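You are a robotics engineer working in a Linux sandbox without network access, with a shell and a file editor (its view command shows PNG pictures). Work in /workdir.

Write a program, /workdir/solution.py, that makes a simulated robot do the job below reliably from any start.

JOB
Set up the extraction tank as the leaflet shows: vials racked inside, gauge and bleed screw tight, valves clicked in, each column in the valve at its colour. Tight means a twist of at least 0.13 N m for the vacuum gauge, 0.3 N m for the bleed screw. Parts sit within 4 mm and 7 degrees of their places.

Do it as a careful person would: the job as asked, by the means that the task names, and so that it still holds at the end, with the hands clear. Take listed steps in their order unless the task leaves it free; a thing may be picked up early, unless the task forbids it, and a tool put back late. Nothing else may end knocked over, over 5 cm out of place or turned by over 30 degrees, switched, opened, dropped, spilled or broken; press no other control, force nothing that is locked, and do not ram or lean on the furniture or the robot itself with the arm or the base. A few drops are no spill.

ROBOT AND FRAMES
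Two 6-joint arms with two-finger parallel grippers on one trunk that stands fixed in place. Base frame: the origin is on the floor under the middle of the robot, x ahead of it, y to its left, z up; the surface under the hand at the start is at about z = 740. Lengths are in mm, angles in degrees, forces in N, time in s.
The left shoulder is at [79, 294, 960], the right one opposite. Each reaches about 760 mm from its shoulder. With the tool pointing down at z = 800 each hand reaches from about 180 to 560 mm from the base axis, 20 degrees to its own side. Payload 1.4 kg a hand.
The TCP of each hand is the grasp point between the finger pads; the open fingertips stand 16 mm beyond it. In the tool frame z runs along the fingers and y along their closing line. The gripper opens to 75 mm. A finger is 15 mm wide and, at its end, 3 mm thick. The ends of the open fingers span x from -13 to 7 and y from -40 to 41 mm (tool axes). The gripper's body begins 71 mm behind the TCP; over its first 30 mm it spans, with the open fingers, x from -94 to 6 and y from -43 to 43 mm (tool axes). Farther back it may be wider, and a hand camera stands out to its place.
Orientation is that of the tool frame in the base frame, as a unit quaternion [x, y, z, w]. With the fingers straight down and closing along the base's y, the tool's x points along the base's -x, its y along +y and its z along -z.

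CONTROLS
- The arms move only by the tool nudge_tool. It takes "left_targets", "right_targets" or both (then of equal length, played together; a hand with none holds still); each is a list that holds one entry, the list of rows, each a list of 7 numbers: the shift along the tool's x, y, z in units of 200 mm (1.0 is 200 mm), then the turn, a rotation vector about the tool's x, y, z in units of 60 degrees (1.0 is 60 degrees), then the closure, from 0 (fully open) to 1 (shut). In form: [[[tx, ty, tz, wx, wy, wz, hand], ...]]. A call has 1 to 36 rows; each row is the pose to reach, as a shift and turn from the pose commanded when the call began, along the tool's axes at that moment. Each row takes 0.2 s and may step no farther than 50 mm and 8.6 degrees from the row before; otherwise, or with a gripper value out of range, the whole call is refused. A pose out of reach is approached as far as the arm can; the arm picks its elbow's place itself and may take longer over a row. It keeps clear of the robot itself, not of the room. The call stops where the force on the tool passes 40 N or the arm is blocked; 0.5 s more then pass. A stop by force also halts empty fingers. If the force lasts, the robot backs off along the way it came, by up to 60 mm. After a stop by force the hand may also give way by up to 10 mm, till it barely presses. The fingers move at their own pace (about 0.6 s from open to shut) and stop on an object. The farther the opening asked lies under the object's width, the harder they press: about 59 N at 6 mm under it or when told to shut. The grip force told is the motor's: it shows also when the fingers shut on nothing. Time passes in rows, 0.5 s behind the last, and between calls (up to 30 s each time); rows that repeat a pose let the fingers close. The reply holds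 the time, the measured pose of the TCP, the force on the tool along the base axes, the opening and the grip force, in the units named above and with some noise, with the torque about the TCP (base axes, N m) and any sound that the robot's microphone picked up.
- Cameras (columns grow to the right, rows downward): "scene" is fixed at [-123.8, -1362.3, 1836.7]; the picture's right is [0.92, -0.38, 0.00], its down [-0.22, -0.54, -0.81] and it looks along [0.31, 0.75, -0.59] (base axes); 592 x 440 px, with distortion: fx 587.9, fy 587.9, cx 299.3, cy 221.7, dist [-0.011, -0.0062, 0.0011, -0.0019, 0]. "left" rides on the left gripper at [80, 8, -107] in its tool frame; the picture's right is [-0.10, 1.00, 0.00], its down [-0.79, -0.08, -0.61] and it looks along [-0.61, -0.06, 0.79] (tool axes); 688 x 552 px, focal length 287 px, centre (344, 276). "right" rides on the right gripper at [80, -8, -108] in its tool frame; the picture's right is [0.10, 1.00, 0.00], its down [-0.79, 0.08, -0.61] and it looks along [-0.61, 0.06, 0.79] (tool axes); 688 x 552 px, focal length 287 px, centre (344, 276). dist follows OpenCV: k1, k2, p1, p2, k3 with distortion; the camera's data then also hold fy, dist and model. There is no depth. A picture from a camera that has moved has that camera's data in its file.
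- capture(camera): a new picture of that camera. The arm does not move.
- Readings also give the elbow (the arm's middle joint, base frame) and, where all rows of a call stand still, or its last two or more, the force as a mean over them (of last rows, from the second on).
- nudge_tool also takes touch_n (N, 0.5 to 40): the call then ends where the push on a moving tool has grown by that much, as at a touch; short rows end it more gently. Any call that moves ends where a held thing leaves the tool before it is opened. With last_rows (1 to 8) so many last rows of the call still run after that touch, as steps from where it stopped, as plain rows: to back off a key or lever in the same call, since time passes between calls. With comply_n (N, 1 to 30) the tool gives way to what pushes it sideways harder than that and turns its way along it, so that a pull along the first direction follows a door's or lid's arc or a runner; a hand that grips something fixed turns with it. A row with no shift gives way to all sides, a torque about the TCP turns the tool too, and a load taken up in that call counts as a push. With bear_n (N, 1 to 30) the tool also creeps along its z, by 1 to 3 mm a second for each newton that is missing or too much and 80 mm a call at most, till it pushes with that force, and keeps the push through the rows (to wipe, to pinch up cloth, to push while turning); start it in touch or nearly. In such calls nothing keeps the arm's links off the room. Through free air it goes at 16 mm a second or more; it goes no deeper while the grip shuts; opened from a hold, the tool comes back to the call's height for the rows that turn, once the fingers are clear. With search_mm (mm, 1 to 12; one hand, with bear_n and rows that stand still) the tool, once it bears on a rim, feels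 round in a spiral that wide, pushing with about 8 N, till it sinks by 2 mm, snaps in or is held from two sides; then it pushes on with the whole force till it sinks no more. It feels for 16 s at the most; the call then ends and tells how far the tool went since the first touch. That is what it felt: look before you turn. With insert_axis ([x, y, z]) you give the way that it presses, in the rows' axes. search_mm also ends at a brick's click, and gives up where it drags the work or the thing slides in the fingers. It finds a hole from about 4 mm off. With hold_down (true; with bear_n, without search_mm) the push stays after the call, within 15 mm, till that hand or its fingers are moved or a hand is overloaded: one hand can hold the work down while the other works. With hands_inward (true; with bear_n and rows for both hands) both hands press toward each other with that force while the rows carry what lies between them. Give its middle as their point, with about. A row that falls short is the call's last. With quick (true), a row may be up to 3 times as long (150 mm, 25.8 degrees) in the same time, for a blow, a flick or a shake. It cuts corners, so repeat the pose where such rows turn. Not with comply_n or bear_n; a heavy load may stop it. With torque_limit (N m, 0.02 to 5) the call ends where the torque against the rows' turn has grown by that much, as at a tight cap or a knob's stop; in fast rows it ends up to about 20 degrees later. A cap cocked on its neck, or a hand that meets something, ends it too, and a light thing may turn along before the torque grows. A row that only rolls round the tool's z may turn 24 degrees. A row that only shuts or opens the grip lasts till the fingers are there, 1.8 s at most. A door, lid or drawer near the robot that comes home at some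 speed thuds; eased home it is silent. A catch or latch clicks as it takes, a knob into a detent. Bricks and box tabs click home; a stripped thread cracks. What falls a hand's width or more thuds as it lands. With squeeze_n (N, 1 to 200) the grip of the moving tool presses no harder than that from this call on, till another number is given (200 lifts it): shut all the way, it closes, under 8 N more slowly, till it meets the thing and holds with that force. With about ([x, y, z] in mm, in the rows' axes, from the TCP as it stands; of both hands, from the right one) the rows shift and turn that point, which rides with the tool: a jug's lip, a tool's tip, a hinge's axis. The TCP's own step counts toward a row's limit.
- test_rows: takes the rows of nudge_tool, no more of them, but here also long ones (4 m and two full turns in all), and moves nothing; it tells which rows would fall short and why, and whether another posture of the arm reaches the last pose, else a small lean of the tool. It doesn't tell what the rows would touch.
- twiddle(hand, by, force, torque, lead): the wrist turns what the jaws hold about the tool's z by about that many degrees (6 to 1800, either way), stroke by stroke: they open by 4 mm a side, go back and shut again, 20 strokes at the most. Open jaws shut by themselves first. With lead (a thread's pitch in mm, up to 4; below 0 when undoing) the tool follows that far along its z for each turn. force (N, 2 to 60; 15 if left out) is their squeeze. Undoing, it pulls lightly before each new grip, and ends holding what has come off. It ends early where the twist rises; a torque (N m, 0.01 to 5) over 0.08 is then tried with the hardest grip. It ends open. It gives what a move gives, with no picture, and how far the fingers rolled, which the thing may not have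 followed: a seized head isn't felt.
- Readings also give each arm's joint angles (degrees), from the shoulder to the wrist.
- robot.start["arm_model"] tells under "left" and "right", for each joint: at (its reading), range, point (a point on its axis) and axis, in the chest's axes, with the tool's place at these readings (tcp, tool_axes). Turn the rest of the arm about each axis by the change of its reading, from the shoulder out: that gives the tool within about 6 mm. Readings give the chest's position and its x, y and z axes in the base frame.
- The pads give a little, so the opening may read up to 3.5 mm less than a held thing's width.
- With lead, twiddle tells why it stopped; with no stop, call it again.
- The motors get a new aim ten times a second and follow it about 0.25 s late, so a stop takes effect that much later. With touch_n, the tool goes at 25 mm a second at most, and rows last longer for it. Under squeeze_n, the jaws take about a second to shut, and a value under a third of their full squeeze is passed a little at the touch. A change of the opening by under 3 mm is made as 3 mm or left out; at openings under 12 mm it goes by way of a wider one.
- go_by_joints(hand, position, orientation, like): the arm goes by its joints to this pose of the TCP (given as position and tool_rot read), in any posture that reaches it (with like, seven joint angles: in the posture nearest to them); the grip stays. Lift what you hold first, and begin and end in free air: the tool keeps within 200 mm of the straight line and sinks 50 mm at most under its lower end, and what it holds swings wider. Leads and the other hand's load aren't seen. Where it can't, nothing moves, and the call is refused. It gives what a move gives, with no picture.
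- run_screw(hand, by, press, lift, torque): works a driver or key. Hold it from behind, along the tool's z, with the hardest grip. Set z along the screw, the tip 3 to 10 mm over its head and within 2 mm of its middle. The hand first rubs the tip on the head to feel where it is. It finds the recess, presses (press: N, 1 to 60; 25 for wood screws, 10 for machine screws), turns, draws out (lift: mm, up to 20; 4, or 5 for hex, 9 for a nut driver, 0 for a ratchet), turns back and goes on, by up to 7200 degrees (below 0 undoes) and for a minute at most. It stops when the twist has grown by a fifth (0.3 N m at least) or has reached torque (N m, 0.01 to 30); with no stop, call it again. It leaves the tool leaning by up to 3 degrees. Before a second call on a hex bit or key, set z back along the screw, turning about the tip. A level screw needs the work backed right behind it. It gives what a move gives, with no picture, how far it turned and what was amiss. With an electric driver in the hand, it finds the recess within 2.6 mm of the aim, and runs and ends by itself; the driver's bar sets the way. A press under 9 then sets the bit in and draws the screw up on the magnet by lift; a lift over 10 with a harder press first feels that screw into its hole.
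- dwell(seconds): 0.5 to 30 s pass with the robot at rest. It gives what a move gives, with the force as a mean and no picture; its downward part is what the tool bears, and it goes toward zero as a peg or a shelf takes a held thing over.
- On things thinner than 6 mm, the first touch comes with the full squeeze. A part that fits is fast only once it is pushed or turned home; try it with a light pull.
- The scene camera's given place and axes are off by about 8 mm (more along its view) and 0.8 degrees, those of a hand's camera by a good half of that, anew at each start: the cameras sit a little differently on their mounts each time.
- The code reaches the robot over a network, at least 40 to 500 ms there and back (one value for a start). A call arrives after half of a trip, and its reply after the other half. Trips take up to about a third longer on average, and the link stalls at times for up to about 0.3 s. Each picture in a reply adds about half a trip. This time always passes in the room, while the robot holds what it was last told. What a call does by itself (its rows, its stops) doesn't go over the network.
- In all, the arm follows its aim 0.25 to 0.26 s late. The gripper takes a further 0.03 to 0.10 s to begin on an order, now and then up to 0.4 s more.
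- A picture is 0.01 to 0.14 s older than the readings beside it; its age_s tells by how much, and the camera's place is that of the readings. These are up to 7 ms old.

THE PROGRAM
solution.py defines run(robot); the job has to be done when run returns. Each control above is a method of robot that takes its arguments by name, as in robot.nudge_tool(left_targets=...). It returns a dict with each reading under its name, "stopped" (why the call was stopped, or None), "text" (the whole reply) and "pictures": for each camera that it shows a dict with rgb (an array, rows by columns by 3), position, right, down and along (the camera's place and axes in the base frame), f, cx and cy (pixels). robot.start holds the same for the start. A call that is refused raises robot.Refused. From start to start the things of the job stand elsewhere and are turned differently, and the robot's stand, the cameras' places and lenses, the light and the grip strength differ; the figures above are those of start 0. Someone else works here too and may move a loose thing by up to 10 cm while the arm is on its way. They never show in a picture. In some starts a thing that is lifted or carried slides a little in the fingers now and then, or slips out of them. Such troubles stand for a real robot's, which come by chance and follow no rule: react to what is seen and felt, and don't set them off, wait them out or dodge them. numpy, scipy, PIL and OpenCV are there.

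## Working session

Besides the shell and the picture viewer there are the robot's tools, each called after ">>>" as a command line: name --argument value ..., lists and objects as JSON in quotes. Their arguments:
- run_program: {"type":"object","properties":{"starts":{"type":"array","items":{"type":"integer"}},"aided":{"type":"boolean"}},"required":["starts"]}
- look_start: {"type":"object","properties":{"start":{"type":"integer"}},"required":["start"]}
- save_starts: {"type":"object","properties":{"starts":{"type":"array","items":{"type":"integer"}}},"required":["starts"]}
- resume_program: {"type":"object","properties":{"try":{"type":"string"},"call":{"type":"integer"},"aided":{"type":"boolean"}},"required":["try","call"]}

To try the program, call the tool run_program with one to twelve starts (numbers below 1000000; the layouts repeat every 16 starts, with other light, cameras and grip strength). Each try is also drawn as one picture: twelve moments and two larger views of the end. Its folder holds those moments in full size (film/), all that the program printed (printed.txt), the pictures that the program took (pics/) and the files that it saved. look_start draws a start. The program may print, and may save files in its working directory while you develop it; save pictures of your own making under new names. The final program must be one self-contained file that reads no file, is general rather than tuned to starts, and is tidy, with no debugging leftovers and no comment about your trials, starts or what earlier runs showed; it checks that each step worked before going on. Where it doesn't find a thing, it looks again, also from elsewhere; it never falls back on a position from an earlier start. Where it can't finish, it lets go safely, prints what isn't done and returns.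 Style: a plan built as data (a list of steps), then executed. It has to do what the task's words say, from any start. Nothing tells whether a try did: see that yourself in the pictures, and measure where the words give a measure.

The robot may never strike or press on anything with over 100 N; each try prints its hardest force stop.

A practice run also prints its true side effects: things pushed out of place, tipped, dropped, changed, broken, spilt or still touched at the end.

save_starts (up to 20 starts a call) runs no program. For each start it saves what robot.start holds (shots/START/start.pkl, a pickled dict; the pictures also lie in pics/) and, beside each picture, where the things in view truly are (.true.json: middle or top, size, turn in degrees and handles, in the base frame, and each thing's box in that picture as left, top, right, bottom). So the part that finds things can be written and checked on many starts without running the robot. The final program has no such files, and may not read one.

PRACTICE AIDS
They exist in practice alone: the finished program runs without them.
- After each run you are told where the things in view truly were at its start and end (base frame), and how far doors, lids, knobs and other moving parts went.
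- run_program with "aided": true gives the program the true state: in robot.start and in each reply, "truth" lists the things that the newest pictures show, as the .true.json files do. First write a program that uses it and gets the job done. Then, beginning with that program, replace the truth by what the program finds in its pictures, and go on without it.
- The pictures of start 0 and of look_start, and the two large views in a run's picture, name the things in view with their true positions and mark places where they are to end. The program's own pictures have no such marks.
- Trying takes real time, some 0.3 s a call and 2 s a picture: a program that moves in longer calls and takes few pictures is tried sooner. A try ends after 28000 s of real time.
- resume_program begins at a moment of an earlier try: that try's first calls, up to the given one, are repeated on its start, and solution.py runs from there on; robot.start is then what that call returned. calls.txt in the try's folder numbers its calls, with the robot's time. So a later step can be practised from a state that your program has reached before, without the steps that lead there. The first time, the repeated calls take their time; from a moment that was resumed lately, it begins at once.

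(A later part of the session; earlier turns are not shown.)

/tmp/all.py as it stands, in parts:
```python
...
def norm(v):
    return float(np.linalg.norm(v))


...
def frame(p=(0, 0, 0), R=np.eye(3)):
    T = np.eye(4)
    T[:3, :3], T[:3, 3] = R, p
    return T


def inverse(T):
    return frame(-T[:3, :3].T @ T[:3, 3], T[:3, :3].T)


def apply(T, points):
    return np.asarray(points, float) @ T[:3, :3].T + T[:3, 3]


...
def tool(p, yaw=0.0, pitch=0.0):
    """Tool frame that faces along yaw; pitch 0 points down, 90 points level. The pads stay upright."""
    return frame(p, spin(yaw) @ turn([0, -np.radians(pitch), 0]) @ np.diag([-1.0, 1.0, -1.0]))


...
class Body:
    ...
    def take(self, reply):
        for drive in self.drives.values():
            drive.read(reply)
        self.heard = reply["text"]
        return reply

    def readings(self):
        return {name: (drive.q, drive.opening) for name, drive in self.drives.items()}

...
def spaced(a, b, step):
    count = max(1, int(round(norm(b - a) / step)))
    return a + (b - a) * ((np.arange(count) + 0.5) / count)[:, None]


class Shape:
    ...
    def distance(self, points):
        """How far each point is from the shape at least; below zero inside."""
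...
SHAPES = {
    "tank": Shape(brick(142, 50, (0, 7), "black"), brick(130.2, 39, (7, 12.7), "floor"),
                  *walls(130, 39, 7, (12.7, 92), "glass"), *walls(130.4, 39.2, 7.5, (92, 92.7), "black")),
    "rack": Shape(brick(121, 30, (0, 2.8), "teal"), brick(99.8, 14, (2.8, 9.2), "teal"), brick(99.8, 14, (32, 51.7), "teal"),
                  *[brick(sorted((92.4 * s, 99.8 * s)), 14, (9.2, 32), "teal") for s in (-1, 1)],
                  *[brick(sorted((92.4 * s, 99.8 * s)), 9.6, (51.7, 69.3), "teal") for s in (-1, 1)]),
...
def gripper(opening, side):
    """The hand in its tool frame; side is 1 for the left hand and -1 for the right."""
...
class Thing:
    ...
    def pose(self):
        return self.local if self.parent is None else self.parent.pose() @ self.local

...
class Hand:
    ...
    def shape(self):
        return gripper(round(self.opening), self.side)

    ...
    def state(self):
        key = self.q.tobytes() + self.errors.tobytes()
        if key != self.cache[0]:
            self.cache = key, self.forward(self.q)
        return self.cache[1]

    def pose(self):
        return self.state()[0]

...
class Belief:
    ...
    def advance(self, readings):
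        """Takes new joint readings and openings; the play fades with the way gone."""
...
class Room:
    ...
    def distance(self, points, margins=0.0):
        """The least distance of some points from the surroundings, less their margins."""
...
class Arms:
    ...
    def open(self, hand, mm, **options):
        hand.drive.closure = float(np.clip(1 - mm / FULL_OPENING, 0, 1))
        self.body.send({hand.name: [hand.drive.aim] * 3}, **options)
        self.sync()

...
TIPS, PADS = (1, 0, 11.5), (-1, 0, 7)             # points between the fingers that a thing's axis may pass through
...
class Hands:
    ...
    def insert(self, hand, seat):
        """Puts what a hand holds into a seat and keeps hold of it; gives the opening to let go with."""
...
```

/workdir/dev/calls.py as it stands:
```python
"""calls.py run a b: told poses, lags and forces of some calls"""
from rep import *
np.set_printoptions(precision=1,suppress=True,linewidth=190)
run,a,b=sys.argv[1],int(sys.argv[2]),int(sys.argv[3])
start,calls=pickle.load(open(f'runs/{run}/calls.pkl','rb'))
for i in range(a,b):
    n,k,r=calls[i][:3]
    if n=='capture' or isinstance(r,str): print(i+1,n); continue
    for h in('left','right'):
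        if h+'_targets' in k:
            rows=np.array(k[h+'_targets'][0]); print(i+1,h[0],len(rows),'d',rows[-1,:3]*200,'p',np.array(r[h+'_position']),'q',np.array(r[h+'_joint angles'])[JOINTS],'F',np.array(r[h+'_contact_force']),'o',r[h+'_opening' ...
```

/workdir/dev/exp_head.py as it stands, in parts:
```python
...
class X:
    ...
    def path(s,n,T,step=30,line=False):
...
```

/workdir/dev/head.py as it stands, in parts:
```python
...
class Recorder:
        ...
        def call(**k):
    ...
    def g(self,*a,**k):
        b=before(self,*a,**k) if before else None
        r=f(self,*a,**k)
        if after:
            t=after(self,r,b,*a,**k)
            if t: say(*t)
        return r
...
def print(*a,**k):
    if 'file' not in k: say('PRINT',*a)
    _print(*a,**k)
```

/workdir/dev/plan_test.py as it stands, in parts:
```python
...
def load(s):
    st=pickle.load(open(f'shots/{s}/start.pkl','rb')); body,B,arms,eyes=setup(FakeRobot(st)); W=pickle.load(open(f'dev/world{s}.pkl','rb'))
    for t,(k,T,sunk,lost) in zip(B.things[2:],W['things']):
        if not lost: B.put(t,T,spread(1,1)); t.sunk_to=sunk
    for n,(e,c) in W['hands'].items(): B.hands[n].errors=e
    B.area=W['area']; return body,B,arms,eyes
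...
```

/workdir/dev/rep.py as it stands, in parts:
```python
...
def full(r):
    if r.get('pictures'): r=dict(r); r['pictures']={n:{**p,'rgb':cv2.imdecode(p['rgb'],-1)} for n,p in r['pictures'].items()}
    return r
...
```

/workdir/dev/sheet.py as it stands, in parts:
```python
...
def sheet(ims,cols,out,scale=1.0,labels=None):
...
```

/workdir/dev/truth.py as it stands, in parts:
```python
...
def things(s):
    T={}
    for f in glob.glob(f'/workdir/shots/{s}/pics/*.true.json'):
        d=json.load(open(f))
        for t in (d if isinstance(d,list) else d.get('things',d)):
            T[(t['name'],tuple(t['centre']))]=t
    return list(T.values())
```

View /workdir/v/a.png

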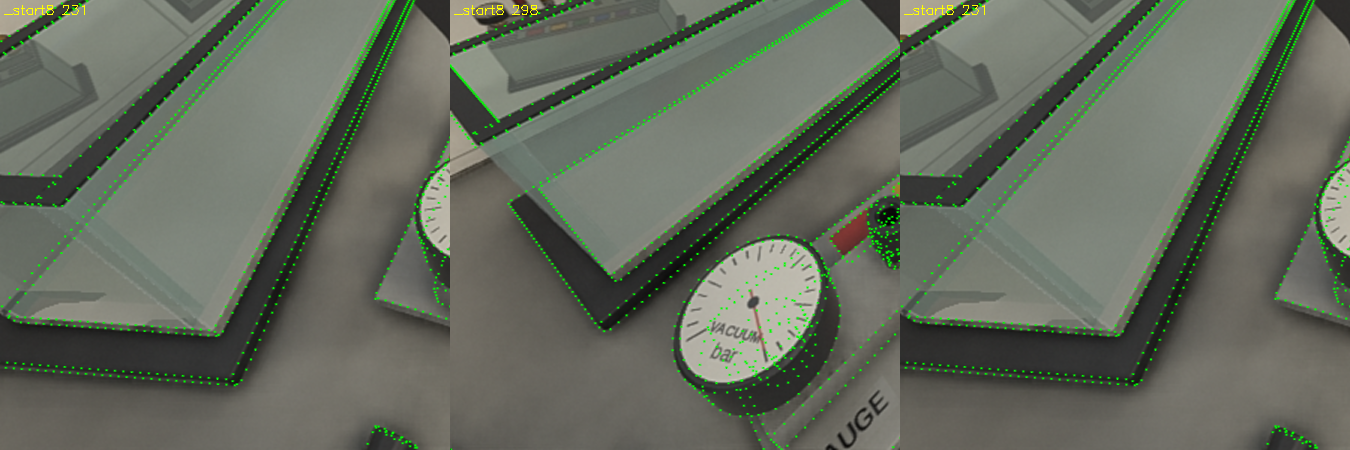

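```bash
cd /workdir && export OPENBLAS_NUM_THREADS=1 && cat dev/truth.py && python - <<'E'
import sys; sys.path.insert(0,'dev')
from truth import things
import numpy as np
for s in range(16):
    T=things(s); g=lambda n:[t for t in T if n in t['name']]
    f=lambda n:' '.join('(%d,%d)'%tuple(t['centre'][:2]) for t in g(n))
    print(s,'tank',f('vacuum tank'),'rack',f('rack'),'gauge',f('gauge'),'screw',f('screw'),'minx %d'%min(t['centre'][0] for t in T),'cols',f('extraction col'))
E
grep -n "" runs/009_start2/log.txt | grep -n -A14 "set_column" | cut -c1-190 | head -60
```

```text
import json,glob,numpy as np
def things(s):
    T={}
    for f in glob.glob(f'/workdir/shots/{s}/pics/*.true.json'):
        d=json.load(open(f))
        for t in (d if isinstance(d,list) else d.get('things',d)):
            T[(t['name'],tuple(t['centre']))]=t
    return list(T.values())
0 tank (592,-125) rack (350,-142) gauge (487,-488) screw (508,-401) minx 279 cols (411,189) (299,201) (609,93) (407,228) (392,139)
1 tank (617,-206) rack (351,-259) gauge (397,-492) screw (475,-519) minx 331 cols (521,105) (331,112) (690,-13) (417,42) (562,112)
2 tank (488,-18) rack (250,-12) gauge (397,-374) screw (372,-267) minx 212 cols (511,214) (234,300) (401,298) (273,325) (353,310)
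3 tank (468,-20) rack (195,7) gauge (330,-280) screw (499,-201) minx 195 cols (367,216) (203,214) (513,242) (263,258) (308,322)
4 tank (501,-217) rack (269,-230) gauge (422,-575) screw (520,-520) minx 220 cols (444,127) (242,107) (537,115) (373,126) (365,42)
5 tank (655,-172) rack (358,-193) gauge (467,-568) screw (608,-506) minx 324 cols (493,150) (379,85) (553,133) (423,164) (475,82)
6 tank (587,-130) rack (329,-152) gauge (470,-481) screw (482,-401) minx 300 cols (563,183) (319,142) (588,234) (352,192) (415,142)
7 tank (622,-61) rack (375,-116) gauge (466,-421) screw (610,-325) minx 317 cols (513,192) (337,252) (616,288) (411,275) (573,256)
8 tank (543,-76) rack (256,-77) gauge (410,-377) screw (390,-317) minx 256 cols (456,273) (281,250) (461,192) (384,251) (365,192)
9 tank (601,-31) rack (315,-55) gauge (433,-341) screw (552,-345) minx 277 cols (596,247) (284,337) (558,303) (357,298) (415,242)
10 tank (608,-79) rack (313,-115) gauge (321,-337) screw (507,-446) minx 306 cols (519,229) (371,273) (634,204) (320,75) (467,285)
11 tank (627,-111) rack (351,-109) gauge (449,-432) screw (556,-398) minx 343 cols (639,190) (348,190) (689,149) (394,180) (480,198)
12 tank (578,-113) rack (309,-111) gauge (372,-463) screw (472,-399) minx 309 cols (488,127) (400,210) (614,67) (392,132) (495,222)
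13 tank (482,-157) rack (221,-184) gauge (282,-487) screw (493,-453) minx 196 cols (363,92) (196,138) (477,99) (297,157) (426,178)
14 tank (650,-166) rack (397,-181) gauge (417,-476) screw (502,-452) minx 343 cols (525,116) (368,171) (597,144) (473,163) (465,92)
15 tank (617,-74) rack (357,-67) gauge (354,-352) screw (461,-398) minx 354 cols (622,235) (356,255) (530,145) (541,248) (465,192)
32:32:  64   137 STEP ('set_column', 'red', -68.0)
33-33:  64   137  plan red [498.3 216.1 774.8] axis [-0.  0.  1.] left a15 w15 [ 0.  0. 60.] cost 1.6  1.4s
34-34:  66   172   look l 
35-35:  68   175   straddle (495 216 806 y0 p15) err [0.8 0.2 0.5] open 32
36-36:  69   177   grasp 17.9/14.8 21N
37-37:  71   179   look l red0.93 shift [-0.7 -1.3  1.6] 1.5deg
38-38:  73   185   look l red0.89 shift [ 0.4 -0.2 -0. ] 0.7deg
39-39:  73   185   carry (320 45 864 y-45 p15) open 17.9 [-2.8 -4.2 21.6] lean 1.5
40-40:  78   194    lower [-0.8  0.9 13.2] -> [ 1.7 -1.6  7.7] F [0.1 0.  8.6]
41-41:  78   194   peck False [2.2 2.4 7.7] lean 0.9
42-42:  80   195   look l red0.87 shift [ 6.6 -0.2 -2. ] 6.3deg
43-43:  83   201    lower [-0.4  0.3 14.3] -> [ 2.  -2.2  7.2] F [-0.1  0.3  7.9]
44-44:  83   201   peck False [3.  2.8 7.3] lean 1.1
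45-45:  85   202   look l red0.84 shift [ 8.7 -0.3 -5. ] 8.4deg
46-46:  88   208    lower [-0.4  0.3 13.2] -> [-1.9  1.7 -0.7] F [-0.5 -0.8  6.5]
--
51:51:  94   216 STEP ('set_column', 'yellow', -34.0)
52-52:  94   216  plan yellow [219.2 302.4 774.7] axis [ 0. -0.  1.] left a15 w15 [ 0.  0. 60.] cost 1.9  1.5s
53-53:  97   228   look l 
54-54:  99   231   straddle (217 300 806 y45 p15) err [-1.  -0.2 -0.2] open 32
55-55: 100   233   grasp 18.6/14.8 21N
56-56: 102   235   look l yel0.90 shift [-0.8 -0.1  0.8] 1.0deg
57-57: 105   246   look l yel0.90 via0.57 shift [-3.6 -0.2  0.3] 4.0deg
58-58: 105   246   carry (326 15 864 y-75 p15) open 18.6 [-0.4 -0.1 21.2] lean 2.9
59-59: 108   251    lower [-0.  -0.9 13.3] -> [-4.4  5.  -6.1] F [-0.5  0.1  0.4]
60-60: 108   251   peck True [-7.2 -4.6 -6.2] lean 1.7
61-61: 110   254   press 6 False [-2.9  3.6 -7.1] (320 20 830 y-75 p9)
62-62: 114   259   look l yel0.15
63-63: 114   259   relocate yellow
64-64: 171   425 PRINT yellow column: the yellow column is nowhere to be seen
65-65: 171   425  plan yellow [321.   16.2 799.3] axis [ 0. -0.  1.] left a-15 w15 [ 0.  0. 32.] cost 1.9  2.0s
--
90:90: 230   575 PRINT FAILED ('set_column', 'yellow', -34.0) the yellow column couldn't be brought to its place
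91:91: 230   575 STEP ('set_column', 'green', 0.0)
92-92: 230   575  plan green [387.4 300.1 774.6] axis [-0. -0.  1.] left a15 w15 [ 0.  0. 60.] cost 1.6  1.6s
93-93: 233   587   look l 
94-94: 235   590   straddle (384 299 805 y0 p15) err [0.2 0.3 0.1] open 32
95-95: 236   593   grasp 18.2/14.8 21N
96-96: 238   594   look l gre0.93 shift [-0.6 -0.1  1.6] 0.9deg
97-97: 240   599   look l gre0.89 shift [-0.1 -0.1  0.4] 0.2deg
98-98: 240   599   carry (327 -23 868 y-45 p15) open 18.2 [-1.  -0.2 22.3] lean 0.9
99-99: 242   603    lower [-0.1  0.3 13.4] -> [-5.3  7.1 -8.1] F [0.1 0.3 1.8]
100-100: 242   603   peck True [-9.7 -6.1 -8.2] lean 2.2
101-101: 244   606   press 6 False [-2.   2.4 -5.5] (319 -13 832 y-45 p13)
102-102: 248   611   look l 
103-103: 248   611  brought green [ -8.4  -5.6 -11.8] lean 4.4
104-104: 248   611 final valve [-68.2   0.   16.3] [-0.3 -0.4 57. ]
105-105: 248   611 final red [-68.4   0.2  39.2] [-0.4 -0.7 57. ]
```

```bash
cd /workdir && export OPENBLAS_NUM_THREADS=1 && python - <<'E'
import sys; sys.path.insert(0,'dev')
from rep import *
ims=[]
for run in ('009_start14','009_start3','009_start8'):
    start,calls=pickle.load(open(f'runs/{run}/calls.pkl','rb'))
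    P=[list(full(c[2])['pictures'].values())[0]['rgb'] for c in calls if c[0]=='capture']
    for p in (start['pictures']['right']['rgb'],P[0],P[1],P[3]): ims.append(cv2.resize(np.ascontiguousarray(p[::-1,::-1,::-1]),None,fx=.55,fy=.55,interpolation=cv2.INTER_AREA))
sheet(ims,4,'v/a.png')
E
```

```text
(no output)
```

View /workdir/v/a.png

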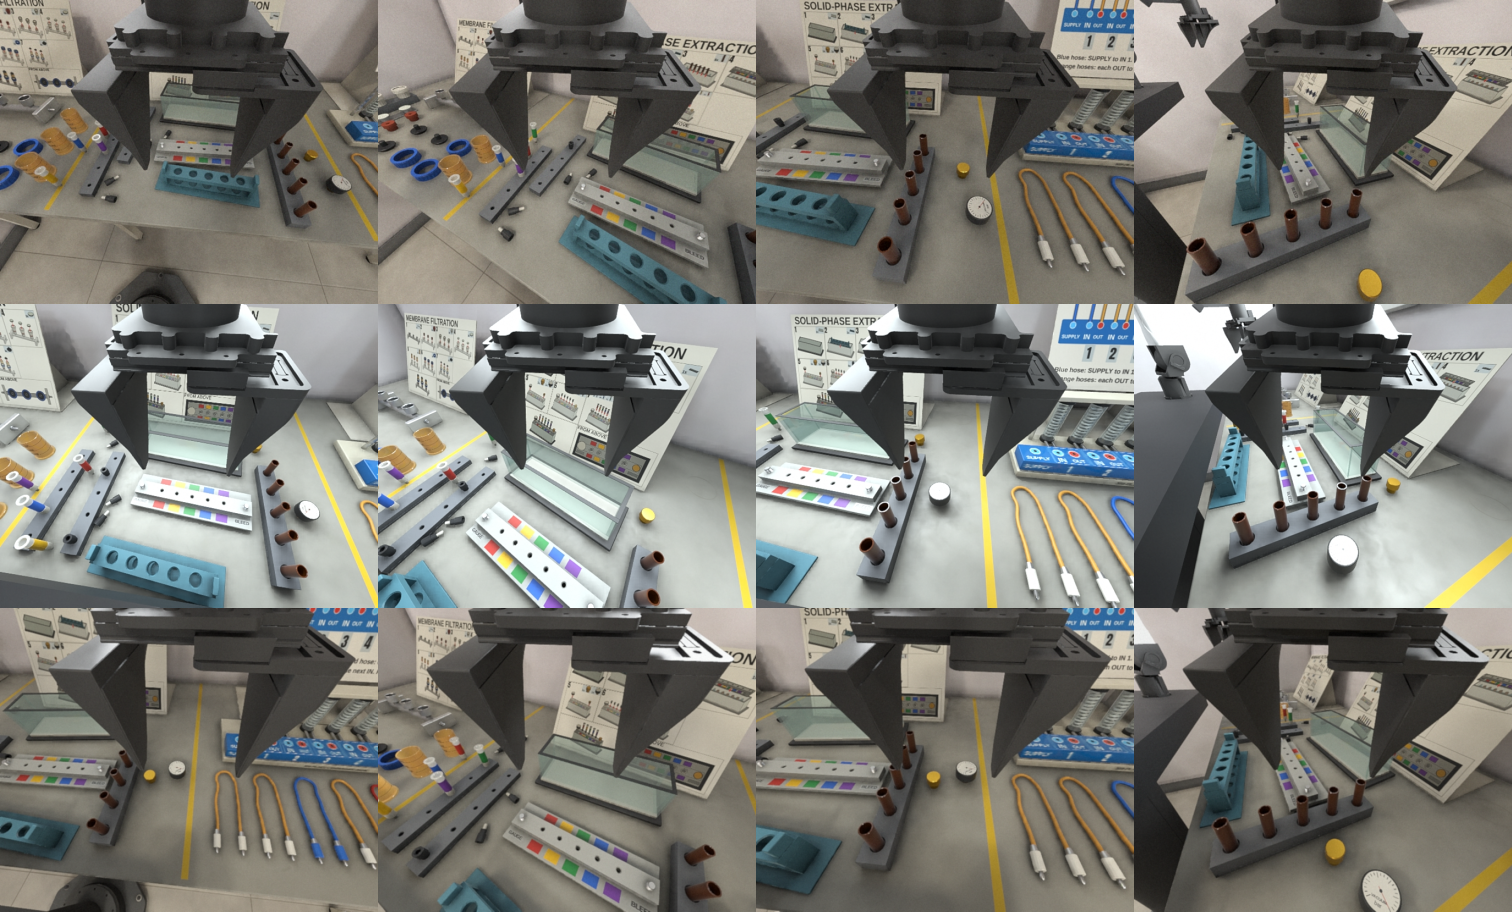

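```bash
cd /workdir && export OPENBLAS_NUM_THREADS=1
for s in 2 3 8; do cp runs/009_start$s/survey.pkl dev/world$s.pkl; done
python - <<'E'
import sys; sys.path.insert(0,'dev')
from plan_test import *
np.set_printoptions(precision=1,suppress=True,linewidth=190)
body,B,arms,eyes=load(8)
start,calls=pickle.load(open('runs/009_start8/calls.pkl','rb')); L=pickle.load(open('runs/009_start8/looks.pkl','rb'))
l=[l for l in L if l['call']<=290][-1]
for i in (287,289,290,291,292):
    body.take(calls[i][2]); B.advance(body.readings()); h=B.hands['right']; T,j,a=h.state()
    print(i,np.degrees(h.q),j[2],j[3],j[4],T[:3,3],h.drive.force)
    pts=np.vstack([spaced(j[2],j[3],10),spaced(j[3],j[4],10)])
    print('   ',sorted((round(float(SHAPES[k].distance(apply(inverse(P),pts)).min())),k) for k,P,_ in l['things'])[:3], sorted((round(float(SHAPES[k].distance(apply(inverse(P)@T,h.shape.cloud)).min()),1),k) for k,P,_ in l['things'])[:4])
    print('    cam to forearm',np.linalg.norm(pts-h.camera.pose()[:3,3],axis=1).min())
print(np.degrees(h.chain.low),np.degrees(h.chain.high))
E
ls runs/009_start8/film
```

```text
287 [13.8 54.1 86.7 51.5 48.8 71.3] [ 292.5 -242.3 1114.7] [ 487.3 -194.4  961.6] [ 508.3 -189.5  880.5] [402.6 -73.4 793.8] [ 0.1 -0.8  7.4]
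    [(51, 'tank'), (85, 'vial'), (105, 'vial')] [(-3.0, 'valve'), (11.6, 'tank'), (13.6, 'lid'), (19.4, 'valve')]
    cam to forearm 139.71901484972588
289 [13.  57.3 84.2 52.4 45.5 66.9] [ 301.4 -243.7 1102.5] [ 494.9 -198.8  946.8] [ 513.7 -194.7  865.2] [405.  -73.3 788.6] [-1.1  2.4  9.5]
    [(36, 'tank'), (81, 'vial'), (103, 'vial')] [(-1.4, 'valve'), (6.2, 'tank'), (8.8, 'lid'), (19.2, 'valve')]
    cam to forearm 134.9842840676811
290 [13.  57.3 84.2 52.4 45.5 66.9] [ 301.4 -243.7 1102.5] [ 494.9 -198.8  946.9] [ 513.7 -194.7  865.2] [405.  -73.3 788.6] [-2.4  2.6  8.6]
    [(36, 'tank'), (81, 'vial'), (104, 'vial')] [(-1.4, 'valve'), (6.2, 'tank'), (8.8, 'lid'), (19.2, 'valve')]
    cam to forearm 134.98418703495594
291 [13.  57.5 84.2 51.6 48.  66.4] [ 301.9 -243.6 1101.8] [ 494.9 -198.9  945.6] [ 514.8 -194.5  864.2] [406.2 -77.7 780.5] [-1.8  1.4  5.7]
    [(35, 'tank'), (81, 'vial'), (104, 'vial')] [(0.4, 'lid'), (3.7, 'tank'), (6.1, 'valve'), (22.9, 'valve')]
    cam to forearm 138.72387928774518
292 [10.5 54.5 85.8 54.1 51.8 66.2] [ 296.6 -255.3 1113.1] [ 494.9 -218.1  961.6] [ 513.2 -214.8  879.7] [ 406.8 -101.   789.3] [ 1.7  0.7 -0.5]
    [(51, 'tank'), (75, 'vial'), (97, 'vial')] [(7.9, 'tank'), (8.8, 'lid'), (16.3, 'valve'), (21.6, 'tray')]
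    cam to forearm 142.9813424729451
[-148.   -88.    13.7  -88.     2.  -118. ] [173. 118. 175.  88. 178. 118.]
00_0s.png
01_25s.png
02_49s.png
03_104s.png
04_131s.png
05_307s.png
06_381s.png
07_451s.png
08_573s.png
09_709s.png
10_833s.png
11_1013s.png
```

```bash
cd /workdir && export OPENBLAS_NUM_THREADS=1 && mkdir -p old && cp -r src old/src_ctx5 && python - <<'E'
import sys; sys.path.insert(0,'dev')
from rep import *
start,calls=pickle.load(open('runs/009_start3/calls.pkl','rb'))
r=calls[186][2]; print({k:v for k,v in r.items() if not k.startswith(('left','right','chest')) and k!='text'})
shape=SHAPES['red']
for h in (60,45,32,24):
    for pinch in (PADS,TIPS):
        print(h,pinch,[(p,round(-gripper(15,1).distance(apply(inverse(tool([0,0,h],0,p)@frame(np.negative(pinch))),shape.cloud)).min(),1)) for p in (-45,-30,-15,0,15,30,45,55,65,75,90)])
E
```

```text
{'stopped': None, 'clock': 772.8, 'pictures': {}}
60 (-1, 0, 7) [(-45, np.float64(2.0)), (-30, np.float64(1.8)), (-15, np.float64(1.5)), (0, np.float64(1.3)), (15, np.float64(1.9)), (30, np.float64(2.0)), (45, np.float64(2.0)), (55, np.float64(2.0)), (65, np.float64(2.0)), (75, np.float64(1.5)), (90, np.float64(1.5))]
60 (1, 0, 11.5) [(-45, np.float64(0.8)), (-30, np.float64(1.7)), (-15, np.float64(2.0)), (0, np.float64(2.0)), (15, np.float64(2.0)), (30, np.float64(2.0)), (45, np.float64(1.5)), (55, np.float64(1.5)), (65, np.float64(1.5)), (75, np.float64(0.9)), (90, np.float64(1.5))]
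45 (-1, 0, 7) [(-45, np.float64(-0.2)), (-30, np.float64(0.4)), (-15, np.float64(2.0)), (0, np.float64(2.0)), (15, np.float64(2.0)), (30, np.float64(2.0)), (45, np.float64(2.0)), (55, np.float64(1.5)), (65, np.float64(1.1)), (75, np.float64(-0.2)), (90, np.float64(-0.2))]
45 (1, 0, 11.5) [(-45, np.float64(-0.2)), (-30, np.float64(-0.2)), (-15, np.float64(0.7)), (0, np.float64(1.5)), (15, np.float64(1.9)), (30, np.float64(2.0)), (45, np.float64(2.0)), (55, np.float64(1.5)), (65, np.float64(0.2)), (75, np.float64(-0.2)), (90, np.float64(-0.2))]
32 (-1, 0, 7) [(-45, np.float64(-0.2)), (-30, np.float64(-0.2)), (-15, np.float64(0.4)), (0, np.float64(2.0)), (15, np.float64(2.0)), (30, np.float64(2.0)), (45, np.float64(1.5)), (55, np.float64(-0.2)), (65, np.float64(-0.2)), (75, np.float64(-0.2)), (90, np.float64(-0.2))]
32 (1, 0, 11.5) [(-45, np.float64(-0.2)), (-30, np.float64(-0.2)), (-15, np.float64(0.4)), (0, np.float64(2.0)), (15, np.float64(2.0)), (30, np.float64(2.0)), (45, np.float64(1.5)), (55, np.float64(-0.2)), (65, np.float64(-0.2)), (75, np.float64(-0.2)), (90, np.float64(-0.2))]
24 (-1, 0, 7) [(-45, np.float64(-0.2)), (-30, np.float64(-0.2)), (-15, np.float64(0.4)), (0, np.float64(2.0)), (15, np.float64(2.0)), (30, np.float64(2.0)), (45, np.float64(0.9)), (55, np.float64(-0.2)), (65, np.float64(-0.2)), (75, np.float64(-0.2)), (90, np.float64(-0.2))]
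24 (1, 0, 11.5) [(-45, np.float64(-0.2)), (-30, np.float64(-0.2)), (-15, np.float64(-0.2)), (0, np.float64(2.0)), (15, np.float64(2.0)), (30, np.float64(1.5)), (45, np.float64(1.5)), (55, np.float64(-0.2)), (65, np.float64(-0.2)), (75, np.float64(-0.2)), (90, np.float64(-0.2))]
```

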